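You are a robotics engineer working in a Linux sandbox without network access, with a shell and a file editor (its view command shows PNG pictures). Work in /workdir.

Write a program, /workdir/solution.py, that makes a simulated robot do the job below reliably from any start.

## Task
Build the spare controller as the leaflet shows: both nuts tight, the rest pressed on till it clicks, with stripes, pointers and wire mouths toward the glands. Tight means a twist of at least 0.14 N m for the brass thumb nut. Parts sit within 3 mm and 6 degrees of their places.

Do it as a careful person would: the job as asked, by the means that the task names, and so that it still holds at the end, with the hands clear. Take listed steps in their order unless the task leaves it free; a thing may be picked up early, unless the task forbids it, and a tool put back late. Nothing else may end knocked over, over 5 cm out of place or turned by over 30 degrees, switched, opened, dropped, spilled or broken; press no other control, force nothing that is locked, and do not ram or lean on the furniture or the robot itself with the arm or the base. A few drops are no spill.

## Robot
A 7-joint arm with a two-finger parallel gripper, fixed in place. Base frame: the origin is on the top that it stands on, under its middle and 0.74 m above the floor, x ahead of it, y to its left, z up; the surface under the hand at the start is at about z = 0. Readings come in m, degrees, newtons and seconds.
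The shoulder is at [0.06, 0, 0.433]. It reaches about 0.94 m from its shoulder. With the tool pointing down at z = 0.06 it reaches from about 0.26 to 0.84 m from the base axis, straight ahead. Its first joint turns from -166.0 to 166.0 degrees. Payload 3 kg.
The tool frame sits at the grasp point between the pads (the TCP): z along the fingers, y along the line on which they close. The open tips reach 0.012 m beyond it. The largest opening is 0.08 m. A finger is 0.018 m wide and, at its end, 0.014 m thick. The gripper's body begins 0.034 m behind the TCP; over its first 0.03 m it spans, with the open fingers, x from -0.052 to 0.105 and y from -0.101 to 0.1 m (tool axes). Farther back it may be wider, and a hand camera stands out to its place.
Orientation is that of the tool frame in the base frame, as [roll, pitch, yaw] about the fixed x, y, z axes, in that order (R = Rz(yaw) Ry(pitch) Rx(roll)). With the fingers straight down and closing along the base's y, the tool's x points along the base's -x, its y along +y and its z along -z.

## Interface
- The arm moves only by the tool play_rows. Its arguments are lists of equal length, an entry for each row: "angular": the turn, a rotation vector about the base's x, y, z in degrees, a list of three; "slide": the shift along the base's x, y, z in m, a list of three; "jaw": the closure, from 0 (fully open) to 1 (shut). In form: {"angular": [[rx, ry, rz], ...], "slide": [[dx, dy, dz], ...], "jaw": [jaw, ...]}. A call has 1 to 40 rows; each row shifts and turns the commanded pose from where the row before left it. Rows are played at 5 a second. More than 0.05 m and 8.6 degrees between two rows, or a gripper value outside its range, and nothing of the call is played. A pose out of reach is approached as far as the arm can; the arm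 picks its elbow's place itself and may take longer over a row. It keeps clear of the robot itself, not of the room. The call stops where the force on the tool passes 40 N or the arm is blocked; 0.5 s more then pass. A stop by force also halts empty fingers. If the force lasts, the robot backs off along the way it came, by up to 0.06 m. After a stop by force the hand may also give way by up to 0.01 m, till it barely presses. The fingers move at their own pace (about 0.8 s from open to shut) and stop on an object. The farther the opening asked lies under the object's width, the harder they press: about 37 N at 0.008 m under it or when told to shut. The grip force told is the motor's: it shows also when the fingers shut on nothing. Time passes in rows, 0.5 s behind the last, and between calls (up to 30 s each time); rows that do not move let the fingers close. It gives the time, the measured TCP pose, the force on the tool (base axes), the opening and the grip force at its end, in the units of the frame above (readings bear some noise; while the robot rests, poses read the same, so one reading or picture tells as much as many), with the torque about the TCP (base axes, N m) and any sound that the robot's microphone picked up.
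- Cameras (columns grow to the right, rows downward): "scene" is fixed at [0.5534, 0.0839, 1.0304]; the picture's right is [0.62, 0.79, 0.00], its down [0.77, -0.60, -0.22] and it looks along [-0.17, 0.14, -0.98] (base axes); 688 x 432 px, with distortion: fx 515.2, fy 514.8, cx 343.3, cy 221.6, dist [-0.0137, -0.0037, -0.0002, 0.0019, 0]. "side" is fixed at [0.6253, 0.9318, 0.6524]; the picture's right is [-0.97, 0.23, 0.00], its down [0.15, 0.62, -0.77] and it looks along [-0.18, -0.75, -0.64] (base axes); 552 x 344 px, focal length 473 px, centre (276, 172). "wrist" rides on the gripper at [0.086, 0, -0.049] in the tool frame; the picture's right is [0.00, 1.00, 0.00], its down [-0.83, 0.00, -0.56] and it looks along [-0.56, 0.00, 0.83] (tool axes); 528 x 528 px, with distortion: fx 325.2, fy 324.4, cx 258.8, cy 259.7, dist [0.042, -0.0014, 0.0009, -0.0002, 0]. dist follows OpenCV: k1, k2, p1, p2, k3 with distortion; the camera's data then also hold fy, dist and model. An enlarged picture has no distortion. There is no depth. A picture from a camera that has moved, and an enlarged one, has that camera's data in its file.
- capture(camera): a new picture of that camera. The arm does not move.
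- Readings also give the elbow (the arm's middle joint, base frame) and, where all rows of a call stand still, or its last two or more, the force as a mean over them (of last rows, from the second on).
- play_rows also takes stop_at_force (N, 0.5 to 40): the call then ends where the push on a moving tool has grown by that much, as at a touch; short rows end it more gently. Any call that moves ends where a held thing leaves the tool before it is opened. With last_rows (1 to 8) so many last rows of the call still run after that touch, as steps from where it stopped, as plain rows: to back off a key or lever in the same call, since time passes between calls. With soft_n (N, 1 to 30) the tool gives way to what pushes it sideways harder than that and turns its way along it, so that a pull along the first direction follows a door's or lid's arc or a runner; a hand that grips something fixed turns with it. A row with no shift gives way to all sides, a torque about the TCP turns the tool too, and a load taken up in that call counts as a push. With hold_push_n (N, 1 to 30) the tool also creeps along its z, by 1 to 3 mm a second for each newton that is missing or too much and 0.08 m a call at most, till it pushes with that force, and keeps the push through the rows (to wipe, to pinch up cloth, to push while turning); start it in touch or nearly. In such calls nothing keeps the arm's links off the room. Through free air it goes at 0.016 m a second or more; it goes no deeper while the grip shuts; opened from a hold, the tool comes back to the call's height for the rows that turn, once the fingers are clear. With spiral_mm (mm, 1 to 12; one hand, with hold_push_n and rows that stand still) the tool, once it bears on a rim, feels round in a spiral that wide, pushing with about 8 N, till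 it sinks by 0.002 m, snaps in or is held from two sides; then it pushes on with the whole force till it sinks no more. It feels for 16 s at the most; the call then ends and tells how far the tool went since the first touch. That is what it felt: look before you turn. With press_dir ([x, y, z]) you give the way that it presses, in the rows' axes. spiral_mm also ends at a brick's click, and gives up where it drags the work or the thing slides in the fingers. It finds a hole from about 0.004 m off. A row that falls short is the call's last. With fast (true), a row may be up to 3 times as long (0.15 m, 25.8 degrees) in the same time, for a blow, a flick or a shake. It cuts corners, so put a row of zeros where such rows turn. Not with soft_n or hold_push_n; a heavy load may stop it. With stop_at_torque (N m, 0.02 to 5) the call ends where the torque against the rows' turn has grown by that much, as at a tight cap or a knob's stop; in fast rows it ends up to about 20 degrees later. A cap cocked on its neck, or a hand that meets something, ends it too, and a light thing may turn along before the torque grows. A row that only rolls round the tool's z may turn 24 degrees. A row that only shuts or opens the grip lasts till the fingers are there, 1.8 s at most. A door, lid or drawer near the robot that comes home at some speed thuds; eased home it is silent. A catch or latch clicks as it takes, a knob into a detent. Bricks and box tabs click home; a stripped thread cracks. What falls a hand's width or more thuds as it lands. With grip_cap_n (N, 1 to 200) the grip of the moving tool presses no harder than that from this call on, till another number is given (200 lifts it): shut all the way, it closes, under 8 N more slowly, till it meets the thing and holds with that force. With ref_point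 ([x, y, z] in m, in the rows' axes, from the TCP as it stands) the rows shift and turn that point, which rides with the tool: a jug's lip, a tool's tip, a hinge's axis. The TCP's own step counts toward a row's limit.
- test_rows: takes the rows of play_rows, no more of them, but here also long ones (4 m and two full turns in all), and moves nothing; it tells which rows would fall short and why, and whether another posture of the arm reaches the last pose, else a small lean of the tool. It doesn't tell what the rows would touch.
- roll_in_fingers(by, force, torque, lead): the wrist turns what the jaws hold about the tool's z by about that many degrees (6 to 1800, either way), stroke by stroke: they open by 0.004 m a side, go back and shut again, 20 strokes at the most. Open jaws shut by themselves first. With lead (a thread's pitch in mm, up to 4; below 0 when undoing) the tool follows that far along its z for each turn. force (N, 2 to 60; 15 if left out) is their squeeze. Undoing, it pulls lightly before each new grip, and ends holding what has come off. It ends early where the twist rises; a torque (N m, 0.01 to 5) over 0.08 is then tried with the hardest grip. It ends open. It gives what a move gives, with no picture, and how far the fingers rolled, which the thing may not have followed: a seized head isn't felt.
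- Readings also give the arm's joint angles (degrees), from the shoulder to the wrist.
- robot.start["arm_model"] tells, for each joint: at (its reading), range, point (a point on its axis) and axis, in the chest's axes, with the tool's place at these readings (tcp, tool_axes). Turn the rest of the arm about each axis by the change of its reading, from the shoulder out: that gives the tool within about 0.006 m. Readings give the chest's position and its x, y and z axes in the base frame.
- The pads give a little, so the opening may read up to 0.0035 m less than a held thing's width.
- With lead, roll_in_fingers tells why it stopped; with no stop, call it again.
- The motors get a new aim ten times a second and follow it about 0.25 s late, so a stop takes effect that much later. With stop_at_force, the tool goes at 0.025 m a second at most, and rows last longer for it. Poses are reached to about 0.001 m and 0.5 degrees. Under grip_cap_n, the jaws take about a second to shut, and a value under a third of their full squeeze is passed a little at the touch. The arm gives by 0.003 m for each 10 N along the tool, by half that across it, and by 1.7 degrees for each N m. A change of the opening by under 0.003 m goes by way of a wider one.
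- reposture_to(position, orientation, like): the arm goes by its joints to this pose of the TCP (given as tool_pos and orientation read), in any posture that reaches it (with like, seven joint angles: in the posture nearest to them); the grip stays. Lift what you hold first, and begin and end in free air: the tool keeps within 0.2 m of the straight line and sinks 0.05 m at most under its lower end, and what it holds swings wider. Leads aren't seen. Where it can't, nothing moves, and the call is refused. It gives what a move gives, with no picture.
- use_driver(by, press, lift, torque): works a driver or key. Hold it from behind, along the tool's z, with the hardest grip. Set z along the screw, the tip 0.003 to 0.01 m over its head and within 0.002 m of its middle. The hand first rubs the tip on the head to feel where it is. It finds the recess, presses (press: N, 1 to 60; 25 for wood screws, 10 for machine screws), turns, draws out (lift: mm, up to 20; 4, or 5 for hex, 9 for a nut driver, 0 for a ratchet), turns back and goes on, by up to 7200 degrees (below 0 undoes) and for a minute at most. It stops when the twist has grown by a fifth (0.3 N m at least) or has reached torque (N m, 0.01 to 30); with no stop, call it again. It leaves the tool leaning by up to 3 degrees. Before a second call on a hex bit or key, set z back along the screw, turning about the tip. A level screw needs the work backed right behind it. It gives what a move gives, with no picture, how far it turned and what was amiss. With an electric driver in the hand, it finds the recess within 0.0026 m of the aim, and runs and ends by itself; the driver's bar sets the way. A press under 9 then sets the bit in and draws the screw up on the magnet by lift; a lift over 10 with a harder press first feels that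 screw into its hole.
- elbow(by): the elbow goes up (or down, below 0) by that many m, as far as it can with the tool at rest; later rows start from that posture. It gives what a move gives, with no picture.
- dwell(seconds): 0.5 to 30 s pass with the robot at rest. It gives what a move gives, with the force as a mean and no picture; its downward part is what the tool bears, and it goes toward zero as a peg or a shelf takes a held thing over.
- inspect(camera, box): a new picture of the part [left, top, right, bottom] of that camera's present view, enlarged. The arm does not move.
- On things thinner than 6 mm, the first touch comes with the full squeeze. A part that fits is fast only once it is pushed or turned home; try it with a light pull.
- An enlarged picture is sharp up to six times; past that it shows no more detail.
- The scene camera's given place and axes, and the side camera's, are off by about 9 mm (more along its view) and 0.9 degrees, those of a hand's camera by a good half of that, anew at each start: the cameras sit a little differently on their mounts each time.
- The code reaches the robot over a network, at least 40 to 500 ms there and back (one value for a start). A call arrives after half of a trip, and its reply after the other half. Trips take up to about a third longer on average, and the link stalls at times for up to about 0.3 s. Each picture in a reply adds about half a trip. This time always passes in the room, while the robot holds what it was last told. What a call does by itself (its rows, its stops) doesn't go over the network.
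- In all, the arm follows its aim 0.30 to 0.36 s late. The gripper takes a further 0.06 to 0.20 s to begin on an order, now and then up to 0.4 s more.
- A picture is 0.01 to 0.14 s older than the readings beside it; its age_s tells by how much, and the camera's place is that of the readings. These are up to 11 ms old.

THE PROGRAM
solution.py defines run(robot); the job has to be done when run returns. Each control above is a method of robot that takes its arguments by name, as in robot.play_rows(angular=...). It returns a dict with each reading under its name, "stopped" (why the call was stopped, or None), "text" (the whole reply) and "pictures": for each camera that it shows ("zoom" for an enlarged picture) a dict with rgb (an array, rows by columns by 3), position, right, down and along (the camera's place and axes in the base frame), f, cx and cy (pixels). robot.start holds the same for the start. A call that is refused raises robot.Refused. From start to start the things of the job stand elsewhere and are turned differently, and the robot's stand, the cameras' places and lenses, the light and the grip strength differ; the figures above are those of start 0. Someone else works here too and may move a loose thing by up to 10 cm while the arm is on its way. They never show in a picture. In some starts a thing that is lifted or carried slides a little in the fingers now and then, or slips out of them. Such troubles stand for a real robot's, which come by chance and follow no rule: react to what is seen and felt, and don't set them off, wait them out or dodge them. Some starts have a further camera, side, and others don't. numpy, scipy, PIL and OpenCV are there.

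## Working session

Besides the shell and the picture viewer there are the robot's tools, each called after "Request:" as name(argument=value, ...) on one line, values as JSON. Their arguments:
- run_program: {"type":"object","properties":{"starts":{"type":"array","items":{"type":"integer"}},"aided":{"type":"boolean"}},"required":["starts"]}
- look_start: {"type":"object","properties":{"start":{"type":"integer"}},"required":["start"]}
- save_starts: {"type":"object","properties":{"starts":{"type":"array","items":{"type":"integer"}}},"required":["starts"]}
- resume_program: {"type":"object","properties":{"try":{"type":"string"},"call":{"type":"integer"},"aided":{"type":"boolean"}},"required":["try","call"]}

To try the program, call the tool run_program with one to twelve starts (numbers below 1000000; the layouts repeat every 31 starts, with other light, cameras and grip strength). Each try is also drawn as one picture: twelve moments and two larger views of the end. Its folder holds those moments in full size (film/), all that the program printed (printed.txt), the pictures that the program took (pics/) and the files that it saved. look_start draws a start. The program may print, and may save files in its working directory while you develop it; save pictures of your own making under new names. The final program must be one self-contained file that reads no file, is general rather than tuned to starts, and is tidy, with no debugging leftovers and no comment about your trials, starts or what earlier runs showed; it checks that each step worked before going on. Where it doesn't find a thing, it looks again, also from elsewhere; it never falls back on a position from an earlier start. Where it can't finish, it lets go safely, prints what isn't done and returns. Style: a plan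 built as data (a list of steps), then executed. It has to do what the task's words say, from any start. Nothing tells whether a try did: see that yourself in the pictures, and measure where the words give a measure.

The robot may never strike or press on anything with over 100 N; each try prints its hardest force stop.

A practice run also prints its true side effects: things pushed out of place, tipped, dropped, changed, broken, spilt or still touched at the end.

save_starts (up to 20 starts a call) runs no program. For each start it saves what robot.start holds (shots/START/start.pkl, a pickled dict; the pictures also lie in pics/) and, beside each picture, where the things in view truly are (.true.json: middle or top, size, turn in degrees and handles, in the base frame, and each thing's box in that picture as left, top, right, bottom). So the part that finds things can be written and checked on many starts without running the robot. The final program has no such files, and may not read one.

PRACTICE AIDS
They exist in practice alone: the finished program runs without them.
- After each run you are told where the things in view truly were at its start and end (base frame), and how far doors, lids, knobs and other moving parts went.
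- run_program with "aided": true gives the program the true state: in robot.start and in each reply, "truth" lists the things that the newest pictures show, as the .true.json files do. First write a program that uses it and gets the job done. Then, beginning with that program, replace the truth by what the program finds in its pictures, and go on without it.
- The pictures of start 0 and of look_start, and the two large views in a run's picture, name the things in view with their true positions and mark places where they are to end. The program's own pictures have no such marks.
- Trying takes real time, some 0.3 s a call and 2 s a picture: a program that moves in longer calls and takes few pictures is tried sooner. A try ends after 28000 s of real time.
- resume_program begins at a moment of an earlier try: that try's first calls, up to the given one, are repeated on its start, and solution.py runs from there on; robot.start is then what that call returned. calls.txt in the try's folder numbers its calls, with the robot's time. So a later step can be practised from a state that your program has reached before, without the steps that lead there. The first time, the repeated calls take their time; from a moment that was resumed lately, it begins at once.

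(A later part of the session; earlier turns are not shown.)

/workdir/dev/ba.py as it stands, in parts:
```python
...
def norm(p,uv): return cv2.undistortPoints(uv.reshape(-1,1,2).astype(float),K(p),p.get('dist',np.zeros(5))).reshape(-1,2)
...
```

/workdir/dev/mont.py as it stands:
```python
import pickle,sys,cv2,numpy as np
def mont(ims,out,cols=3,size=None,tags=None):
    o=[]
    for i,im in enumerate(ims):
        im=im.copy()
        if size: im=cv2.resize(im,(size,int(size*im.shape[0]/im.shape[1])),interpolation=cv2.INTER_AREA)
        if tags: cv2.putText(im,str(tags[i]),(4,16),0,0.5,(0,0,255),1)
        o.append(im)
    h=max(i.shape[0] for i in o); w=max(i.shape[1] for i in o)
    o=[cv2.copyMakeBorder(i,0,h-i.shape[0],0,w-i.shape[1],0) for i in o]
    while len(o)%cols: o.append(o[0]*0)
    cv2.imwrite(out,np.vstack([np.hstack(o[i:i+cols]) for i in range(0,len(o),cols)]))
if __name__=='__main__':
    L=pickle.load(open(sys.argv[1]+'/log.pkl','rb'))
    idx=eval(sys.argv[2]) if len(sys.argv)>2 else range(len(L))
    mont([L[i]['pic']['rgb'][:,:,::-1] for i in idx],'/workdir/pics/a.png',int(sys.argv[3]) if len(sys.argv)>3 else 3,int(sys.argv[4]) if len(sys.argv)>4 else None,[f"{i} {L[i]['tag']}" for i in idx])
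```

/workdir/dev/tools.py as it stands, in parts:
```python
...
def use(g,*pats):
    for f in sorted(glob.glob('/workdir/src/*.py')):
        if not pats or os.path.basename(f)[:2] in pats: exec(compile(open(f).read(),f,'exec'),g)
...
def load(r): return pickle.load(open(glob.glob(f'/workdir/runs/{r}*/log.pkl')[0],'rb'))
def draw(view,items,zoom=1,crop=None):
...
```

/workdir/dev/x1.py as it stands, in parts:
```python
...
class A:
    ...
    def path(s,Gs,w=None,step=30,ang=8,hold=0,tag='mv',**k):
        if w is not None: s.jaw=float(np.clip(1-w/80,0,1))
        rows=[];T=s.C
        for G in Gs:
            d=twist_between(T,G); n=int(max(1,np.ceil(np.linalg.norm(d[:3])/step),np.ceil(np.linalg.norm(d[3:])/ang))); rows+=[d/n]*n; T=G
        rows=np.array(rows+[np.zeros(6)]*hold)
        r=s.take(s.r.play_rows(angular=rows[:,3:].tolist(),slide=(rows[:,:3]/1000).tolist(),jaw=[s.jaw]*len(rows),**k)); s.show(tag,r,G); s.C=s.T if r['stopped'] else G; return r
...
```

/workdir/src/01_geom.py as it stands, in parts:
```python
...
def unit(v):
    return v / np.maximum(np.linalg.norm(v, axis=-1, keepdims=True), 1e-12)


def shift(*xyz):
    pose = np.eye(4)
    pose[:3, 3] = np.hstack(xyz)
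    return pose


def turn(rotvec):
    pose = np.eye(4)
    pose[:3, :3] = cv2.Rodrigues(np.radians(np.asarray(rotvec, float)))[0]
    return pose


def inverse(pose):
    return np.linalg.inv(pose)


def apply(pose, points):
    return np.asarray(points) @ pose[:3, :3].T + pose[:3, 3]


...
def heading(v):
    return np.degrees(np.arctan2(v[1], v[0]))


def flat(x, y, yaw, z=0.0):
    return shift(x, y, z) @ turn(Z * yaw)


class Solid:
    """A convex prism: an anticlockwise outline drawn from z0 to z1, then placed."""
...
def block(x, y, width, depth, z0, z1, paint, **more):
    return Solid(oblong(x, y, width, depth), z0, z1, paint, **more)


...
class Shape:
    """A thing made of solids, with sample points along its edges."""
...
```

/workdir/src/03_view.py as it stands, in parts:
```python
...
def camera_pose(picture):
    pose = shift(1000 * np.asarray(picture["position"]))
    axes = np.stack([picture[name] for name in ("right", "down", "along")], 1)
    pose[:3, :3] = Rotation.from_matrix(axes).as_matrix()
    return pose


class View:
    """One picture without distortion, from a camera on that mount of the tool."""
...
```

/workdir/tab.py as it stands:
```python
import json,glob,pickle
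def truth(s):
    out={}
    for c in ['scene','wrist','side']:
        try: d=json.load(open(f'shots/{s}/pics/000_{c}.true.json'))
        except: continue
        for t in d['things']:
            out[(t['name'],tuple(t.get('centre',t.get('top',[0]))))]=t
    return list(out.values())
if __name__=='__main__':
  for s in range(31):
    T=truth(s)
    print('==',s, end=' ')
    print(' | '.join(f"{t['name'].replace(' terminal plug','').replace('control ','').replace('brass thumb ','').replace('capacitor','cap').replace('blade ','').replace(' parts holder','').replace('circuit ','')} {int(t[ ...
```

View /workdir/pics/a.png

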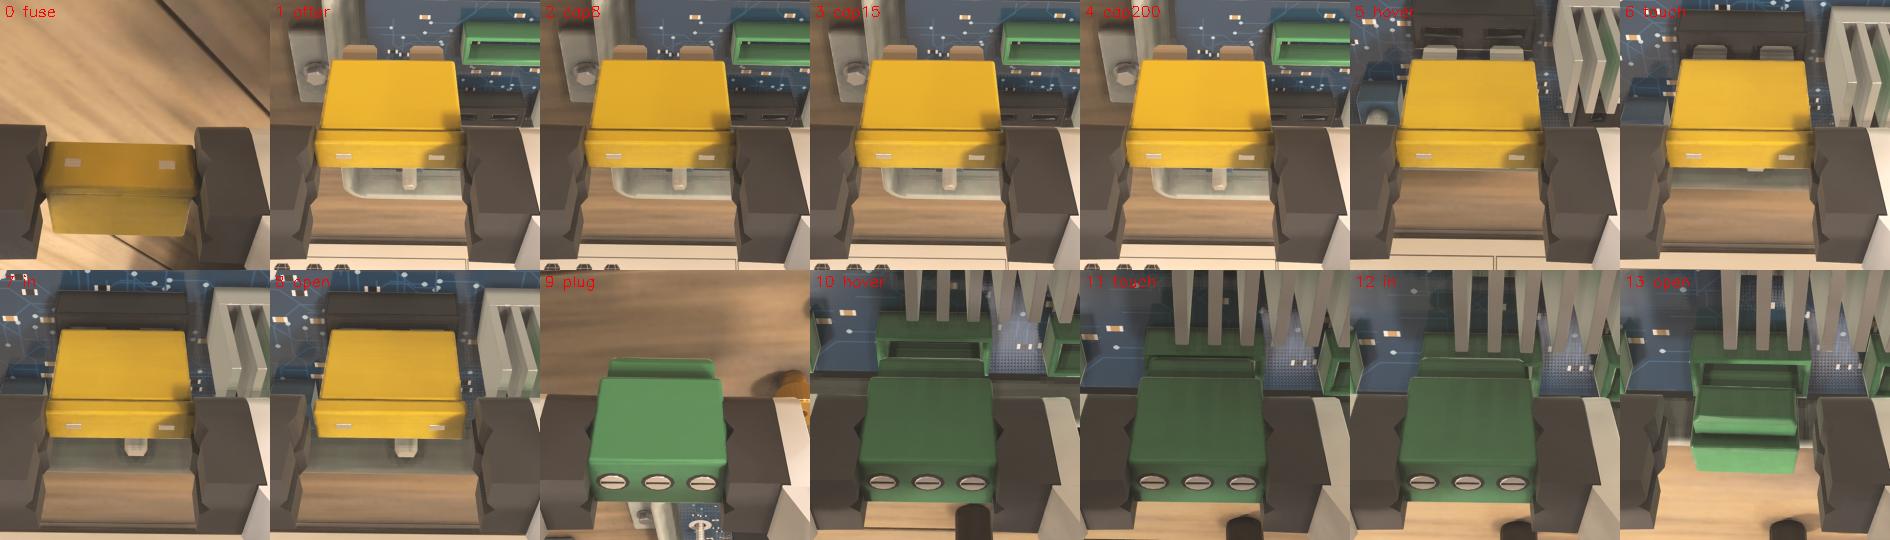

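```bash
cd /workdir; cat > dev/s1.py <<'E'
from tools import *
ims=[]
for s in range(31):
    st=pickle.load(open(f'shots/{s}/start.pkl','rb'))
    v=View(st['pictures']['scene'],np.eye(4),camera_pose(st['pictures']['scene']))
    print(s,st['tool_pos'],st['orientation'],np.round(v.eye),list(st['pictures']),st['arm_model']['point'][0],st['chest position'])
    ims.append(v.rgb[:,:,::-1])
mont(ims[:16],'pics/a.png',4,480,list(range(16)))
E
python3 dev/s1.py
```

```text
0 [0.4945, 0.2621, 0.308] [-180.0, 0.0, -180.0] [ 553.   84. 1030.] ['scene', 'wrist', 'side'] [0.06, 0.0, 0.0] [-0.0, -0.0002, 0.433]
1 [0.3488, 0.3373, 0.3135] [-180.0, 0.0, -180.0] [ 600.  293. 1095.] ['scene', 'wrist', 'side'] [0.06, 0.0, 0.0] [-0.0001, 0.0001, 0.433]
2 [0.4793, 0.0744, 0.2912] [180.0, 0.0, -180.0] [670. 262. 998.] ['scene', 'wrist', 'side'] [0.06, 0.0, 0.0] [0.0, -0.0001, 0.4329]
3 [0.3006, 0.381, 0.292] [180.0, 0.0, 180.0] [449. -63. 952.] ['scene', 'wrist', 'side'] [0.06, 0.0, 0.0] [-0.0001, 0.0, 0.433]
4 [0.5499, 0.104, 0.2569] [-180.0, 0.0, -180.0] [119. 352. 979.] ['scene', 'wrist', 'side'] [0.06, 0.0, 0.0] [0.0001, -0.0, 0.4329]
5 [0.47, 0.1204, 0.2608] [-180.0, 0.0, 180.0] [ 495.  345. 1081.] ['scene', 'wrist', 'side'] [0.06, 0.0, 0.0] [0.0, -0.0001, 0.433]
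6 [0.3613, 0.4239, 0.3486] [180.0, 0.0, -180.0] [ -47.  326. 1045.] ['scene', 'wrist', 'side'] [0.06, 0.0, 0.0] [0.0001, 0.0001, 0.4331]
7 [0.2881, 0.3905, 0.32] [180.0, 0.0, 180.0] [ 365. -122. 1057.] ['scene', 'wrist', 'side'] [0.06, 0.0, 0.0] [-0.0001, 0.0001, 0.433]
8 [0.343, -0.2659, 0.2899] [-180.0, 0.0, -180.0] [ 584. -942.  694.] ['scene', 'wrist', 'side'] [0.06, 0.0, 0.0] [-0.0001, -0.0002, 0.4331]
9 [0.1939, 0.411, 0.2536] [180.0, 0.0, 180.0] [428.  54. 979.] ['scene', 'wrist', 'side'] [0.06, 0.0, 0.0] [0.0, 0.0001, 0.4332]
10 [0.5146, 0.2205, 0.3517] [-180.0, 0.0, -180.0] [ 646.  134. 1085.] ['scene', 'wrist', 'side'] [0.06, 0.0, 0.0] [-0.0001, -0.0, 0.4331]
11 [0.0258, 0.5185, 0.3543] [180.0, 0.0, -180.0] [ 251.  -39. 1004.] ['scene', 'wrist', 'side'] [0.06, 0.0, 0.0] [-0.0002, 0.0001, 0.4332]
12 [0.3901, 0.3348, 0.2932] [180.0, 0.0, 179.9] [ 463.  -61. 1017.] ['scene', 'wrist', 'side'] [0.06, 0.0, 0.0] [0.0001, 0.0001, 0.4329]
13 [0.4862, 0.2774, 0.315] [-180.0, 0.0, 180.0] [817.  92. 995.] ['scene', 'wrist', 'side'] [0.06, 0.0, 0.0] [0.0002, 0.0001, 0.433]
14 [0.4484, -0.2986, 0.2643] [180.0, 0.0, 180.0] [ 423.  129. 1050.] ['scene', 'wrist', 'side'] [0.06, 0.0, 0.0] [-0.0001, 0.0001, 0.4329]
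15 [0.4395, -0.2789, 0.2892] [180.0, 0.0, 180.0] [ 228.  108. 1024.] ['scene', 'wrist', 'side'] [0.06, 0.0, 0.0] [0.0001, -0.0002, 0.4329]
16 [-0.0211, -0.5021, 0.273] [180.0, 0.0, -180.0] [ 361. -411.  950.] ['scene', 'wrist', 'side'] [0.06, 0.0, 0.0] [0.0001, -0.0001, 0.433]
17 [0.3633, 0.2942, 0.2964] [-180.0, 0.0, 180.0] [582.  -9. 978.] ['scene', 'wrist', 'side'] [0.06, 0.0, 0.0] [-0.0, 0.0, 0.4329]
18 [0.4838, 0.0357, 0.2831] [180.0, 0.0, 180.0] [ 546.   35. 1028.] ['scene', 'wrist', 'side'] [0.06, 0.0, 0.0] [-0.0, -0.0001, 0.433]
19 [-0.0538, -0.5122, 0.3298] [-180.0, 0.0, 180.0] [ -128. -1061.   714.] ['scene', 'wrist', 'side'] [0.06, 0.0, 0.0] [0.0002, -0.0001, 0.4328]
20 [0.5005, 0.0192, 0.3446] [180.0, 0.0, -180.0] [ 204. -299. 1012.] ['scene', 'wrist', 'side'] [0.06, 0.0, 0.0] [-0.0, -0.0, 0.4328]
21 [0.3546, 0.3311, 0.2852] [180.0, 0.0, -180.0] [ 667.  611. 1010.] ['scene', 'wrist', 'side'] [0.06, 0.0, 0.0] [0.0002, 0.0001, 0.4329]
22 [-0.0119, 0.5476, 0.3465] [-180.0, 0.0, 180.0] [ 239.  -93. 1025.] ['scene', 'wrist', 'side'] [0.06, 0.0, 0.0] [-0.0001, -0.0, 0.4329]
23 [0.0851, 0.4454, 0.287] [180.0, 0.0, -180.0] [ 387.   34. 1008.] ['scene', 'wrist', 'side'] [0.06, 0.0, 0.0] [-0.0, 0.0002, 0.433]
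24 [0.4844, -0.0305, 0.2561] [-180.0, 0.0, -180.0] [506. 516. 997.] ['scene', 'wrist', 'side'] [0.06, 0.0, 0.0] [-0.0001, 0.0002, 0.433]
25 [0.2703, 0.4028, 0.2727] [-180.0, 0.0, -180.0] [ 419.  481. 1009.] ['scene', 'wrist', 'side'] [0.06, 0.0, 0.0] [0.0, -0.0001, 0.433]
26 [0.495, 0.1496, 0.3379] [-180.0, 0.0, 180.0] [1174.  -54.  610.] ['scene', 'wrist', 'side'] [0.06, 0.0, 0.0] [0.0001, -0.0, 0.4331]
27 [0.4356, -0.1865, 0.3061] [-180.0, 0.0, -180.0] [ 541.  209. 1028.] ['scene', 'wrist', 'side'] [0.06, 0.0, 0.0] [0.0001, 0.0001, 0.433]
28 [0.4645, -0.0641, 0.2946] [180.0, 0.0, -180.0] [ 486.  -53. 1002.] ['scene', 'wrist', 'side'] [0.06, 0.0, 0.0] [0.0001, -0.0, 0.433]
29 [0.3012, 0.4513, 0.3141] [-180.0, 0.0, 180.0] [ 270.  358. 1121.] ['scene', 'wrist', 'side'] [0.06, 0.0, 0.0] [-0.0001, 0.0001, 0.433]
30 [0.3042, 0.378, 0.349] [180.0, 0.0, 180.0] [ 517.   48. 1006.] ['scene', 'wrist', 'side'] [0.06, 0.0, 0.0] [-0.0001, -0.0001, 0.4331]
```

View /workdir/pics/a.png

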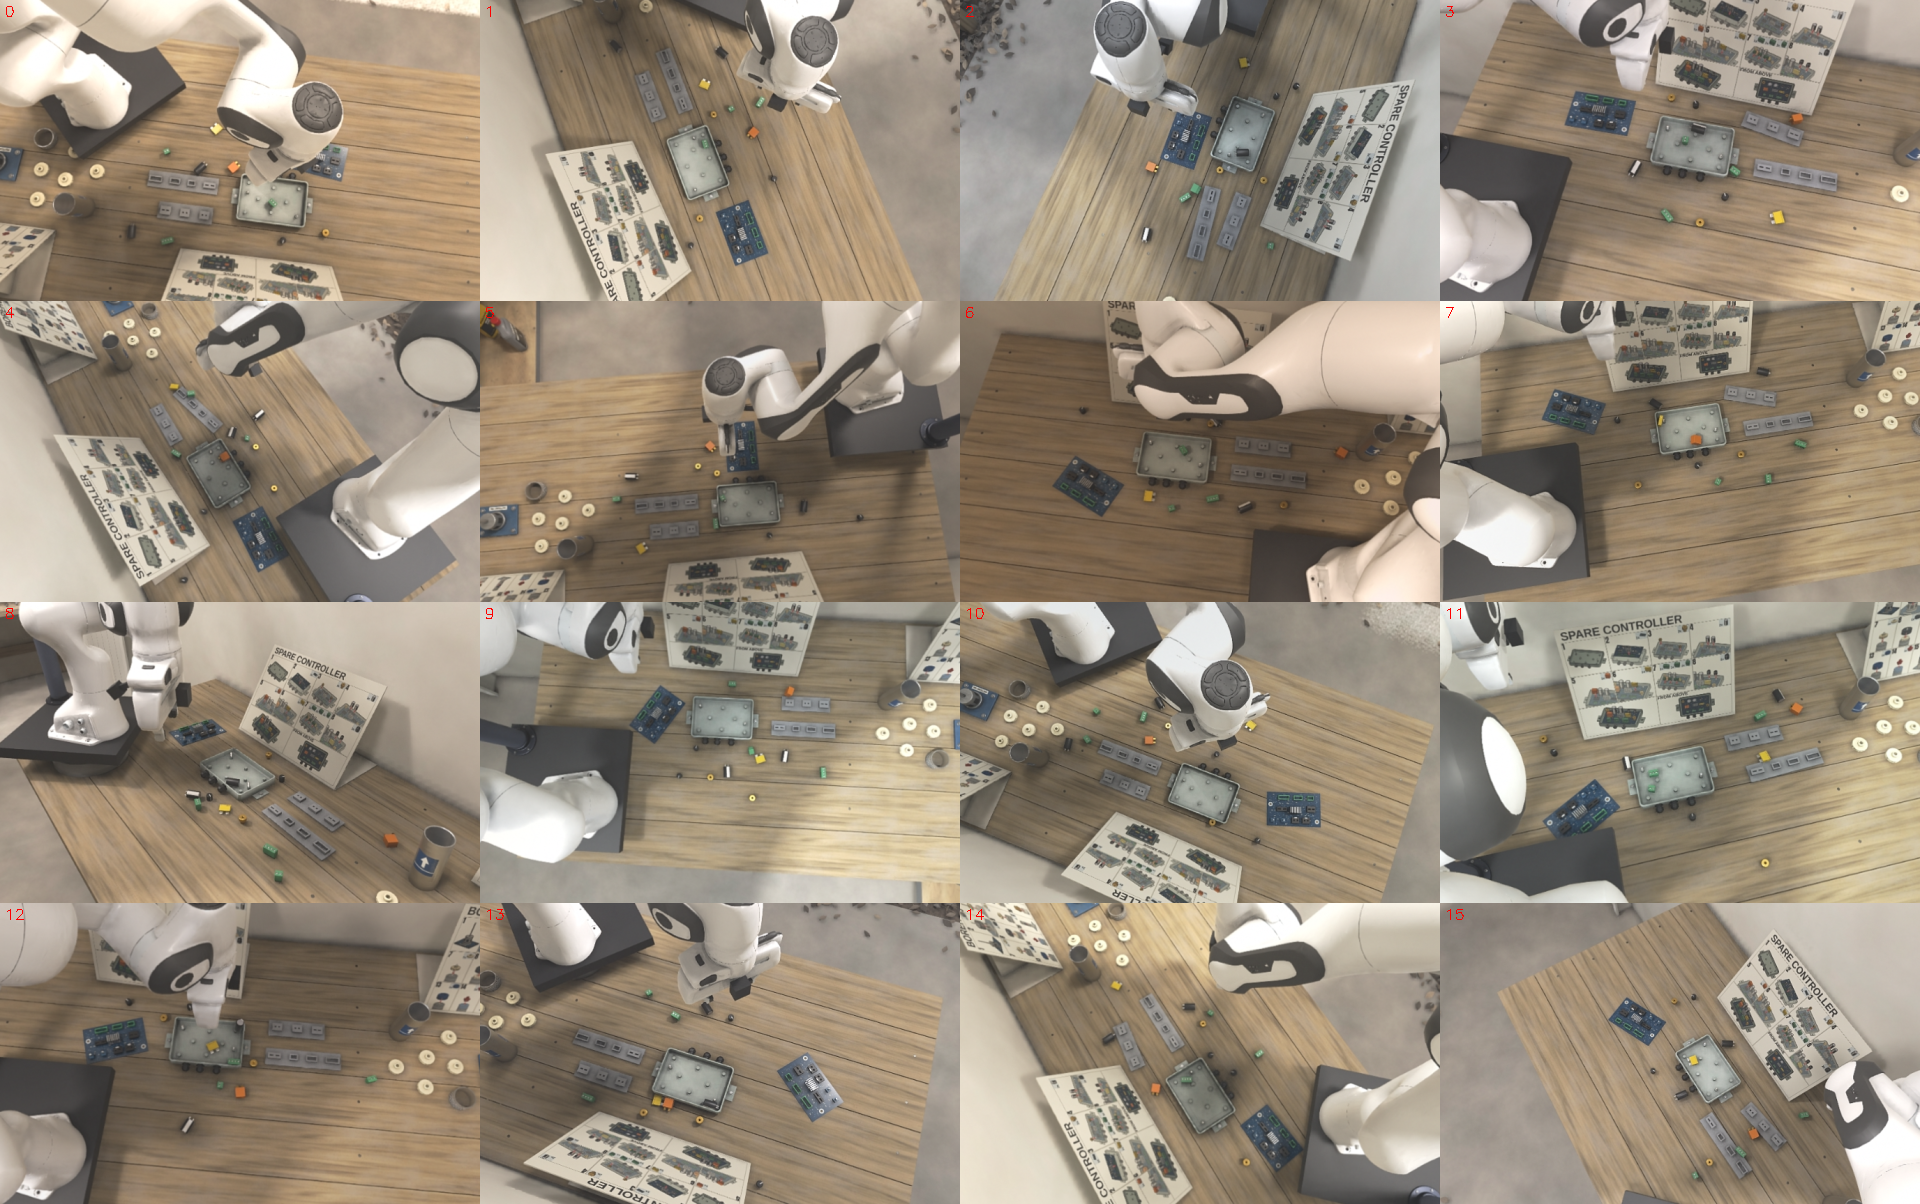

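```bash
cd /workdir; cat > dev/s2.py <<'E'
from tools import *
sys.path.insert(0,'.')
from tab import truth
for s in range(31):
    st=pickle.load(open(f'shots/{s}/start.pkl','rb')); h0=heading(st['tool_pos'])
    T=truth(s); P=np.array([t['centre'] for t in T if t['name'] not in('leaflet','impeller') and 'pump' not in t['name']])*1000
    h=np.degrees(np.arctan2(P[:,1],P[:,0])); r=np.hypot(P[:,0],P[:,1])
    lf=[t for t in T if t['name']=='leaflet']; w=''
    if lf:
        n=turn(Z*lf[0]['yaw'])[:3,1]; w=(round(heading(n)),round(n@np.array(lf[0]['centre'])*1000))
    print(s,round(h0),'rel',round((h-h0).min()),round((h-h0).max()),'abs',round(h.min()),round(h.max()),'r',round(r.min()),round(r.max()),len(P),'leaflet',w,{t['name'] for t in T}-{t['name'] for t in truth(0)})
ims=[]
plate=Shape([block(-10,0,320,300,80,100,'k')],4)
lf=Shape([Solid([(-96.5,0),(96.5,0),(37.5,265)],-210,210,'p',turn(Z*90)@turn(X*90))],4)
for s,c in ((0,'side'),(4,'scene'),(8,'scene'),(9,'scene'),(11,'scene'),(19,'scene')):
    st=pickle.load(open(f'shots/{s}/start.pkl','rb')); v=View(st['pictures'][c],np.eye(4),camera_pose(st['pictures'][c]))
    it=[(plate,np.eye(4))]+[(lf,flat(t['centre'][0]*1000,t['centre'][1]*1000,t['yaw'])) for t in truth(s) if t['name']=='leaflet']
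    ims.append(draw(v,it,1))
mont(ims,'pics/a.png',3)
E
python3 dev/s2.py
```

```text
0 28 rel -49 11 abs -21 39 r 259 760 14 leaflet (-44, 500) set()
1 44 rel -71 1 abs -26 45 r 253 831 13 leaflet  set()
2 9 rel -1 52 abs 8 61 r 292 820 14 leaflet  set()
3 52 rel -34 16 abs 17 68 r 374 800 13 leaflet (88, 606) set()
4 11 rel -2 65 abs 9 76 r 278 756 14 leaflet  {'impeller'}
5 14 rel 1 68 abs 15 82 r 411 877 14 leaflet  set()
6 50 rel -51 21 abs -2 71 r 274 855 14 leaflet (0, 589) set()
7 54 rel -49 17 abs 5 70 r 304 809 12 leaflet (90, 489) set()
8 -38 rel 3 69 abs -34 31 r 344 879 14 leaflet  set()
9 65 rel -60 -9 abs 4 55 r 300 741 12 leaflet (88, 555) set()
10 23 rel -55 14 abs -32 37 r 250 865 13 leaflet  set()
11 87 rel -78 3 abs 9 90 r 301 829 12 leaflet (88, 595) set()
12 41 rel -23 33 abs 18 74 r 340 843 14 leaflet (87, 599) set()
13 30 rel -45 7 abs -15 37 r 291 879 12 leaflet  set()
14 -34 rel 7 65 abs -26 31 r 243 842 14 leaflet  {'impeller'}
15 -32 rel 5 60 abs -27 27 r 229 808 13 leaflet (-46, 589) {'pump casing', 'impeller'}
16 -92 rel 7 73 abs -85 -20 r 251 671 14 leaflet  set()
17 39 rel -24 32 abs 15 71 r 379 787 12 leaflet (90, 589) set()
18 4 rel 3 53 abs 7 57 r 355 890 12 leaflet  set()
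19 -96 rel 10 101 abs -86 5 r 283 836 12 leaflet  set()
20 2 rel -33 45 abs -31 48 r 197 810 14 leaflet (46, 588) set()
21 43 rel -54 -1 abs -11 42 r 382 872 13 leaflet  set()
22 91 rel -82 0 abs 10 91 r 339 714 12 leaflet (93, 573) set()
23 79 rel -69 -3 abs 10 76 r 388 782 12 leaflet  set()
24 -4 rel -20 40 abs -24 37 r 323 797 14 leaflet (-47, 523) {'pump casing'}
25 56 rel -61 -15 abs -5 41 r 218 828 12 leaflet  set()
26 17 rel -12 66 abs 4 82 r 342 823 14 leaflet  set()
27 -23 rel -6 71 abs -29 47 r 237 763 14 leaflet  set()
28 -8 rel 16 63 abs 8 55 r 309 815 12 leaflet  set()
29 56 rel -93 -15 abs -37 41 r 206 813 12 leaflet  set()
30 51 rel -45 4 abs 7 55 r 236 745 12 leaflet (90, 546) set()
```

View /workdir/pics/a.png

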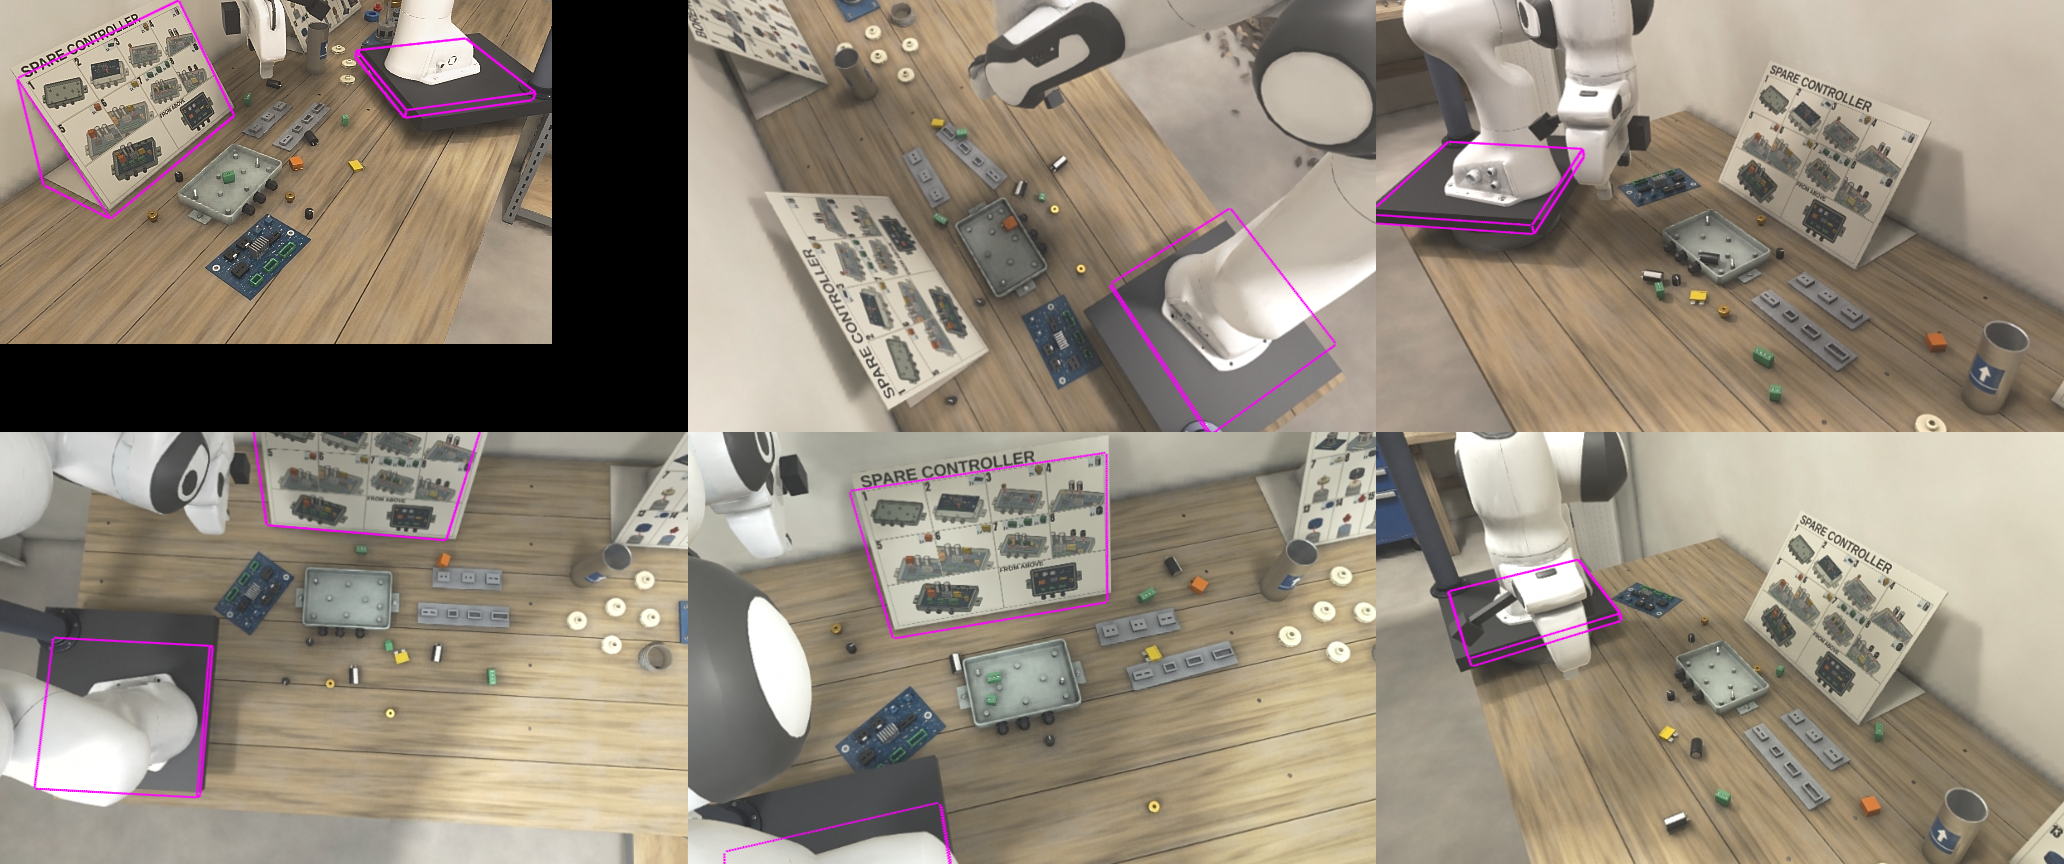

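```bash
cd /workdir; cat > src/05_kinematics.py <<'E'


# ---------------------------------------------------------------- kinematics

def pose_of(reading):
    pose = shift(1000 * np.asarray(reading["tool_pos"]))
    pose[:3, :3] = Rotation.from_euler("xyz", reading["orientation"], degrees=True).as_matrix()
    return pose


def pointing_down(camera_side, tilt=0.0):
    """The tool with its camera toward that heading and raised by the tilt."""
    return turn(Z * camera_side) @ turn(X * 180) @ turn(Y * tilt)


class Kinematics:
    """The arm's joints and tool poses, for whole batches at a time."""

    SPARE = 10  # kept from the ends of each joint's range

    def __init__(self, start):
        model, chest = start["arm_model"], 1000 * np.asarray(start["chest position"])
        self.rest = np.asarray(model["at"], float)
        self.low, self.high = np.asarray(model["range"], float).T + [[self.SPARE], [-self.SPARE]]
        self.points = 1000 * np.asarray(model["point"]) + chest
        self.axes = unit(np.asarray(model["axis"], float))
        self.tool = shift(1000 * np.asarray(model["tcp"]) + chest)
        self.tool[:3, :3] = Rotation.from_matrix(np.transpose(model["tool_axes"])).as_matrix()

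    def forward(self, joints):
        """The tool's poses, and a point on and the way of each joint's axis."""
        chain = np.tile(np.eye(4), (len(joints), 1, 1))
        points, axes = [], []
        for point, axis, by in zip(self.points, self.axes, np.radians(joints - self.rest).T):
            points.append(chain[:, :3, :3] @ point + chain[:, :3, 3])
            axes.append(chain[:, :3, :3] @ axis)
            cross, by = np.cross(np.eye(3), axis), by[:, None, None]
            step = np.tile(np.eye(4), (len(joints), 1, 1))
            step[:, :3, :3] += np.sin(by) * cross + (1 - np.cos(by)) * (cross @ cross)
            step[:, :3, 3] = point - step[:, :3, :3] @ point
            chain = chain @ step
        return chain @ self.tool, np.stack(points, 1), np.stack(axes, 1)

    def follow(self, goals, joints, rounds=25):
        """Joints for the goals, found from those given, and whether each goal is reached."""
        goals, joints = np.asarray(goals), np.array(joints, float)
        upright = np.array([0, 0, 0.05, 0, 0.015, 0, 0])
        for _ in range(rounds):
            tools, points, axes = self.forward(joints)
            turns = Rotation.from_matrix(goals[:, :3, :3] @ tools[:, :3, :3].transpose(0, 2, 1))
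            errors = np.c_[goals[:, :3, 3] - tools[:, :3, 3], 5 * turns.as_rotvec(degrees=True)]
            slopes = np.concatenate([np.radians(np.cross(axes, tools[:, None, :3, 3] - points)), 5 * axes], 2)
            excess = joints - np.clip(joints, self.low, self.high)
            stiffness = upright ** 2 + 4.0 * (excess != 0) + 1e-3 + 2e-5 * (errors ** 2).sum(1, keepdims=True)
            normal = slopes @ slopes.transpose(0, 2, 1) + stiffness[:, None] * np.eye(7)
            pull = slopes @ errors[..., None] - (upright ** 2 * joints + 4.0 * excess)[..., None]
            step = np.linalg.solve(normal, pull)[..., 0]
            joints += step * np.minimum(1, 25 / np.abs(step).max(1, keepdims=True, initial=1e-9))
        return joints, (np.linalg.norm(errors, axis=1) < 1.0) & (np.abs(excess).max(1) < 2)

    def solve(self, goals):
        """A plain posture for each goal, and its strain (infinite if out of reach)."""
        goals = np.asarray(goals)
        bearing = heading(goals[:, :3, 3].T)
        seeds = np.tile([0.0, 35, 0, 115, 0, 30, 0], (len(goals), 1))
        middle = (self.low[6] + self.high[6]) / 2
        seeds[:, 0] = bearing
        seeds[:, 6] = (bearing - heading(goals[:, :3, 0].T) - middle) % 360 - 180 + middle
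        joints, reached = self.follow(goals, seeds)
        room = np.minimum(joints - self.low, self.high - joints)
        strain = np.maximum(0, 1 - room / 12).sum(1) + np.abs(joints[:, 2]) / 20 + np.abs(joints[:, 4]) / 90
        return joints, np.where(reached & (np.abs(joints[:, 2]) < 40), strain, np.inf)
E
cat > dev/k1.py <<'E'
from tools import *
use(globals(),'05')
import time
st=pickle.load(open('shots/0/start.pkl','rb')); K=Kinematics(st)
print(pose_of(st),pointing_down(180),pointing_down(0,30))
for z in (13,120):
  for tilt in (-30,-15,0,15,30,45):
    rs=np.arange(180,960,10); G_=[shift(r,0,z)@pointing_down(0,tilt) for r in rs]; t=time.time(); j,s=K.solve(G_); ok=rs[np.isfinite(s)]
    print(z,tilt,ok.min(),ok.max(),len(ok),round(time.time()-t,3))
for r in (300,450,600,800):
    G_=[shift(r,0,45)@pointing_down(a) for a in range(-180,180,15)]; j,s=K.solve(G_); print(r,s.round(1)); print(j[14:18].round())
print(K.solve([shift(440,0,360)@pointing_down(0,42)]))
E
python3 dev/k1.py
```

```text
[[ -1.   -0.    0.  494.5]
 [ -0.    1.   -0.  262.1]
 [  0.   -0.   -1.  308. ]
 [  0.    0.    0.    1. ]] [[-1.  0.  0.  0.]
 [ 0.  1.  0.  0.]
 [ 0.  0. -1.  0.]
 [ 0.  0.  0.  1.]] [[ 0.87  0.    0.5   0.  ]
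 [ 0.   -1.   -0.    0.  ]
 [ 0.5   0.   -0.87  0.  ]
 [ 0.    0.    0.    1.  ]]
13 -30 200 720 53 0.072
13 -15 260 780 53 0.07
13 0 350 830 49 0.07
13 15 520 870 36 0.07
13 30 680 890 22 0.071
13 45 810 880 8 0.07
120 -30 280 740 47 0.07
120 -15 340 800 47 0.071
120 0 390 860 48 0.06
120 15 430 900 48 0.069
120 30 630 930 31 0.055
120 45 800 940 15 0.055
300 [inf inf inf inf inf inf inf inf inf inf inf inf inf inf inf inf inf inf inf inf inf inf inf inf]
[[  13.   39.  -16.  168.  -23.  -26. -190.]
 [  16.   39.  -20.  167.  -28.  -27. -199.]
 [ -12.   39.   16.  168.   23.  -26.  100.]
 [ -12.   39.   16.  168.   23.  -26.   85.]]
450 [0.  0.  0.  0.  0.  0.  0.  0.  0.  0.  0.  0.  0.  0.7 1.2 1.5 1.2 0.7 0.  0.  0.  0.  0.  0. ]
[[  -1.   36.   -2.  149.  -14.   -5. -199.]
 [  -3.   36.   -3.  147.  -32.   -4. -199.]
 [   1.   36.    2.  149.   14.   -5.  109.]
 [   0.   36.   -0.  149.    0.   -5.  105.]]
600 [0.  0.  0.  0.  0.  0.  0.  0.  0.  0.  0.  0.  0.  0.7 1.4 2.2 1.4 0.7 0.  0.  0.  0.  0.  0. ]
[[  -8.   44.    5.  122.  -15.   15. -199.]
 [ -20.   46.   15.  120.  -36.   18. -199.]
 [   8.   44.   -6.  122.   15.   15.  109.]
 [   0.   44.   -0.  122.   -0.   14.  105.]]
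800 [0.  0.  0.  0.  0.  0.  0.  0.  0.  0.  0.  0.  0.  0.7 2.2 inf 2.2 0.7 0.  0.  0.  0.  0.  0. ]
[[ -13.   71.   19.   66.  -25.   47. -199.]
 [ -34.   89.   60.   63.  -75.   64. -200.]
 [  13.   71.  -19.   66.   25.   47.  109.]
 [   0.   69.   -0.   67.   -0.   44.  105.]]
(array([[   6.99,  -27.52,    3.37,  176.88,   29.93,  -11.5 , -200.61]]), array([inf]))
```

```bash
cd /workdir; sed -i 's/SPARE = 10 /SPARE = 6 /' src/05_kinematics.py; cat > dev/c1.py <<'E'
import pickle
def aimed(eye,target,side,mount):
    along=unit(target-eye); down=-turn(Z*side)[:3,0]; right=unit(np.cross(down,along))
    cam=shift(eye); cam[:3,:3]=np.c_[right,np.cross(along,right),along]
    return cam@inverse(mount)
def run(robot):
    s=robot.start; K=Kinematics(s); T=pose_of(s); M=inverse(T)@camera_pose(s['pictures']['wrist']); h0=heading(T[:3,3]); log=[]
    log.append(dict(tag='start',pic=s['pictures']['wrist'],p=T[:3,3]/1000,R=T[:3,:3],w=.08,truth=s.get('truth'),scene=s['pictures']['scene']))
    dz=(400-T[2,3])/4000
    robot.play_rows(angular=[[0,0,0]]*4,slide=[[0,0,dz]]*4,jaw=[0]*4)
    for h in h0+25*np.arange(-4,5):
        if not -105<h<105: continue
        R=turn(Z*h); G=aimed(apply(R,[440,0,480]),apply(R,[530,0,0]),h-90,M); j,st=K.solve([G])
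        r=robot.reposture_to(position=(G[:3,3]/1000).tolist(),orientation=Rotation.from_matrix(G[:3,:3]).as_euler('xyz',degrees=True).tolist(),like=j[0].tolist())
        if r['stopped']: print(r['stopped'])
        c=robot.capture(camera='wrist'); T=pose_of(r)
        log.append(dict(tag=f'{h:.0f}',pic=c['pictures']['wrist'],p=T[:3,3]/1000,R=T[:3,:3],w=.08,truth=c.get('truth')))
    print(np.round(j),np.round(r['joint angles']))
    pickle.dump(log,open('log.pkl','wb'))
E
cat src/01_geom.py src/03_view.py src/05_kinematics.py dev/c1.py > solution.py; python3 - <<'E'
import pickle
exec(open('solution.py').read())
s=pickle.load(open('shots/0/start.pkl','rb'));K=Kinematics(s); T=pose_of(s); M=inverse(T)@camera_pose(s['pictures']['wrist'])
for side in (-90,90):
    G=aimed(np.array([440,0,480.]),np.array([530,0,0.]),side,M); j,st=K.solve([G]); print(G.round(2),j.round(),st,K.forward(j)[1].round())
E
```

```text
[[-1.0000e-01 -9.8000e-01  1.5000e-01  4.5635e+02]
 [-8.3000e-01  0.0000e+00 -5.6000e-01  4.3550e+01]
 [ 5.5000e-01 -1.8000e-01 -8.1000e-01  3.9185e+02]
 [ 0.0000e+00  0.0000e+00  0.0000e+00  1.0000e+00]] [[ 19. -21.   1. 149. -41.  62. -44.]] [0.51022542] [[[ 60.  -0. 433.]
  [ 60.  -0. 433.]
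  [-46. -36. 728.]
  [ 26. -10. 758.]
  [358. 108. 584.]
  [358. 108. 584.]
  [441. 100. 473.]]]
[[-1.0000e-01  9.8000e-01  1.5000e-01  4.5670e+02]
 [ 8.3000e-01 -0.0000e+00  5.6000e-01 -4.3550e+01]
 [ 5.5000e-01  1.9000e-01 -8.1000e-01  3.9191e+02]
 [ 0.0000e+00  0.0000e+00  0.0000e+00  1.0000e+00]] [[-18. -21.  -1. 149.  41.  62.  44.]] [0.51158419] [[[  60.   -0.  433.]
  [  60.   -0.  433.]
  [ -46.   35.  728.]
  [  26.    9.  758.]
  [ 358. -107.  584.]
  [ 358. -107.  584.]
  [ 441. -100.  473.]]]
```

Request:
run_program(starts=[31,32,33,34], aided=true)

```text
start 31: the program ran to its end; ended at 26 s after 17 calls; force stops 0; side effects: none; picture: runs/017_start31/film.png
truly, at the start (base frame, m): circuit board middle [0.531, 0.401, 0.013], turned -143.0 degrees; capacitor middle [0.373, -0.146, 0.011], turned 50.0 degrees; capacitor middle [0.348, 0.112, 0.011], turned 8.0 degrees; relay middle [0.405, 0.19, 0.009], turned -177.0 degrees; blade fuse middle [0.279, 0.218, 0.004], turned 96.0 degrees; two-way terminal plug middle [0.251, 0.062, 0.012], turned 76.0 degrees; three-way terminal plug middle [0.554, 0.211, 0.02], turned 6.0 degrees; four-way terminal plug middle [0.457, -0.082, 0.012], turned 66.0 degrees; control knob middle [0.421, 0.335, 0.009], turned -123.0 degrees; control knob middle [0.652, 0.17, 0.009], turned 37.0 degrees; brass thumb nut middle [0.445, 0.286, 0.01], turned 143.0 degrees; brass thumb nut middle [0.708, 0.276, 0.01], turned -28.0 degrees; short parts holder middle [0.424, 0.0, 0.007], turned -135.0 degrees; long parts holder middle [0.35, 0.046, 0.007], turned -135.0 degrees; leaflet middle [0.711, 0.016, 0.133], turned -134.0 degrees
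truly, at the end (base frame, m): circuit board middle [0.531, 0.401, 0.013], turned -143.0 degrees; capacitor middle [0.373, -0.146, 0.011], turned 50.0 degrees; capacitor middle [0.348, 0.112, 0.011], turned 8.0 degrees; relay middle [0.405, 0.19, 0.009], turned -177.0 degrees; blade fuse middle [0.279, 0.218, 0.004], turned 96.0 degrees; two-way terminal plug middle [0.251, 0.062, 0.012], turned 76.0 degrees; three-way terminal plug middle [0.554, 0.211, 0.02], turned 6.0 degrees; four-way terminal plug middle [0.457, -0.082, 0.012], turned 66.0 degrees; control knob middle [0.421, 0.335, 0.009], turned -123.0 degrees; control knob middle [0.652, 0.17, 0.009], turned 37.0 degrees; brass thumb nut middle [0.445, 0.286, 0.01], turned 143.0 degrees; brass thumb nut middle [0.708, 0.276, 0.01], turned -28.0 degrees
[[115.  -7.   0. 135. -39.  65. -41.]] [111.  -7.   4. 134. -39.  65. -41.]

start 32: the program crashed; ended at 18 s after 14 calls; force stops 0; side effects: none; picture: runs/017_start32/film.png
truly, at the start (base frame, m): circuit board middle [0.683, 0.418, 0.013], turned -136.0 degrees; capacitor middle [0.325, -0.162, 0.011], turned 156.0 degrees; capacitor middle [0.211, 0.14, 0.011], turned 162.0 degrees; relay middle [0.402, 0.328, 0.009], turned 72.0 degrees; blade fuse middle [0.321, 0.136, 0.004], turned 90.0 degrees; two-way terminal plug middle [0.362, 0.24, 0.012], turned 147.0 degrees; three-way terminal plug middle [0.491, 0.213, 0.02], turned 40.0 degrees; four-way terminal plug middle [0.308, 0.311, 0.012], turned -9.0 degrees; control knob middle [0.5, 0.44, 0.009], turned 131.0 degrees; control knob middle [0.776, 0.296, 0.009], turned 142.0 degrees; brass thumb nut middle [0.695, 0.287, 0.01], turned -106.0 degrees; brass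 thumb nut middle [0.399, 0.199, 0.01], turned -126.0 degrees; long parts holder middle [0.35, 0.046, 0.007], turned -135.0 degrees; short parts holder middle [0.424, 0.0, 0.007], turned -135.0 degrees
truly, at the end (base frame, m): circuit board middle [0.683, 0.418, 0.013], turned -136.0 degrees; capacitor middle [0.325, -0.162, 0.011], turned 156.0 degrees; capacitor middle [0.211, 0.14, 0.011], turned 162.0 degrees; relay middle [0.402, 0.328, 0.009], turned 72.0 degrees; blade fuse middle [0.321, 0.136, 0.004], turned 90.0 degrees; two-way terminal plug middle [0.362, 0.24, 0.012], turned 147.0 degrees; three-way terminal plug middle [0.491, 0.213, 0.02], turned 40.0 degrees; four-way terminal plug middle [0.308, 0.311, 0.012], turned -9.0 degrees; control knob middle [0.5, 0.44, 0.009], turned 131.0 degrees; control knob middle [0.776, 0.296, 0.009], turned 142.0 degrees; brass thumb nut middle [0.695, 0.287, 0.01], turned -106.0 degrees; brass thumb nut middle [0.399, 0.199, 0.01], turned -126.0 degrees
Traceback (most recent call last):
  File "solution.py", line 387, in run
    r=robot.reposture_to(position=(G[:3,3]/1000).tolist(),orientation=Rotation.from_matrix(G[:3,:3]).as_euler('xyz',degrees=True).tolist(),like=j[0].tolist())
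Refused: it found no way there; nothing moved

start 33: the program ran to its end; ended at 17 s after 13 calls; force stops 0; side effects: none; picture: runs/017_start33/film.png
truly, at the start (base frame, m): circuit board middle [0.477, 0.136, 0.013], turned -177.0 degrees; capacitor middle [0.464, 0.3, 0.019], turned -158.0 degrees; capacitor middle [0.776, 0.137, 0.011], turned 98.0 degrees; relay middle [0.595, 0.08, 0.009], turned -1.0 degrees; blade fuse middle [0.199, 0.214, 0.004], turned 33.0 degrees; two-way terminal plug middle [0.676, 0.464, 0.012], turned -169.0 degrees; three-way terminal plug middle [0.607, 0.218, 0.007], turned -6.0 degrees; four-way terminal plug middle [0.64, 0.199, 0.012], turned -36.0 degrees; control knob middle [0.266, 0.339, 0.009], turned -48.0 degrees; control knob middle [0.215, 0.382, 0.009], turned 173.0 degrees; brass thumb nut middle [0.533, 0.262, 0.01], turned 29.0 degrees; brass thumb nut middle [0.515, 0.387, 0.01], turned -8.0 degrees; leaflet middle [0.431, 0.526, 0.133], turned -2.0 degrees
truly, at the end (base frame, m): circuit board middle [0.477, 0.136, 0.013], turned -177.0 degrees; capacitor middle [0.464, 0.3, 0.019], turned -158.0 degrees; capacitor middle [0.776, 0.137, 0.011], turned 98.0 degrees; relay middle [0.595, 0.08, 0.009], turned -1.0 degrees; blade fuse middle [0.199, 0.214, 0.004], turned 33.0 degrees; two-way terminal plug middle [0.676, 0.464, 0.012], turned -169.0 degrees; three-way terminal plug middle [0.607, 0.218, 0.007], turned -6.0 degrees; four-way terminal plug middle [0.64, 0.199, 0.012], turned -36.0 degrees; control knob middle [0.266, 0.339, 0.009], turned -48.0 degrees; control knob middle [0.215, 0.382, 0.009], turned 173.0 degrees; brass thumb nut middle [0.533, 0.262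, 0.01], turned 29.0 degrees; brass thumb nut middle [0.515, 0.387, 0.01], turned -8.0 degrees
[[108.  -8.   0. 136. -39.  65. -41.]] [106.  -8.   3. 136. -39.  65. -41.]

start 34: the program crashed; ended at 20 s after 18 calls; force stops 0; side effects: none; picture: runs/017_start34/film.png
truly, at the start (base frame, m): circuit board middle [0.155, 0.387, 0.013], turned -179.0 degrees; capacitor middle [0.28, 0.248, 0.011], turned -15.0 degrees; capacitor middle [0.412, 0.384, 0.019], turned -96.0 degrees; relay middle [0.653, 0.463, 0.012], turned -157.0 degrees; blade fuse middle [0.637, 0.198, 0.004], turned 112.0 degrees; two-way terminal plug middle [0.389, 0.343, 0.02], turned 91.0 degrees; three-way terminal plug middle [0.522, 0.289, 0.012], turned 152.0 degrees; four-way terminal plug middle [0.384, 0.149, 0.012], turned -41.0 degrees; control knob middle [0.509, 0.223, 0.009], turned -155.0 degrees; control knob middle [0.395, 0.456, 0.009], turned -146.0 degrees; brass thumb nut middle [0.329, 0.461, 0.01], turned 92.0 degrees; brass thumb nut middle [0.462, 0.149, 0.01], turned -55.0 degrees; long parts holder middle [0.67, 0.315, 0.007], turned 0.0 degrees
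truly, at the end (base frame, m): circuit board middle [0.155, 0.387, 0.013], turned -179.0 degrees; capacitor middle [0.28, 0.248, 0.011], turned -15.0 degrees; capacitor middle [0.412, 0.384, 0.019], turned -96.0 degrees; relay middle [0.653, 0.463, 0.012], turned -157.0 degrees; blade fuse middle [0.637, 0.198, 0.004], turned 112.0 degrees; two-way terminal plug middle [0.389, 0.343, 0.02], turned 91.0 degrees; three-way terminal plug middle [0.522, 0.289, 0.012], turned 152.0 degrees; four-way terminal plug middle [0.384, 0.149, 0.012], turned -41.0 degrees; control knob middle [0.509, 0.223, 0.009], turned -155.0 degrees; control knob middle [0.395, 0.456, 0.009], turned -146.0 degrees; brass thumb nut middle [0.329, 0.461, 0.01], turned 92.0 degrees; brass thumb nut middle [0.462, 0.149, 0.01], turned -55.0 degrees
Traceback (most recent call last):
  File "solution.py", line 387, in run
    r=robot.reposture_to(position=(G[:3,3]/1000).tolist(),orientation=Rotation.from_matrix(G[:3,:3]).as_euler('xyz',degrees=True).tolist(),like=j[0].tolist())
Refused: it found no way there; nothing moved
```

```bash
cd /workdir; ls runs | tail -4; python3 dev/mont.py runs/020_start34 "range(len(L))" 4 480
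```

```text
017_start31
017_start32
017_start33
017_start34Traceback (most recent call last):
  File "/workdir/dev/mont.py", line 14, in <module>
    L=pickle.load(open(sys.argv[1]+'/log.pkl','rb'))
                  ~~~~^^^^^^^^^^^^^^^^^^^^^^^^^^^^^
FileNotFoundError: [Errno 2] No such file or directory: 'runs/020_start34/log.pkl'
```

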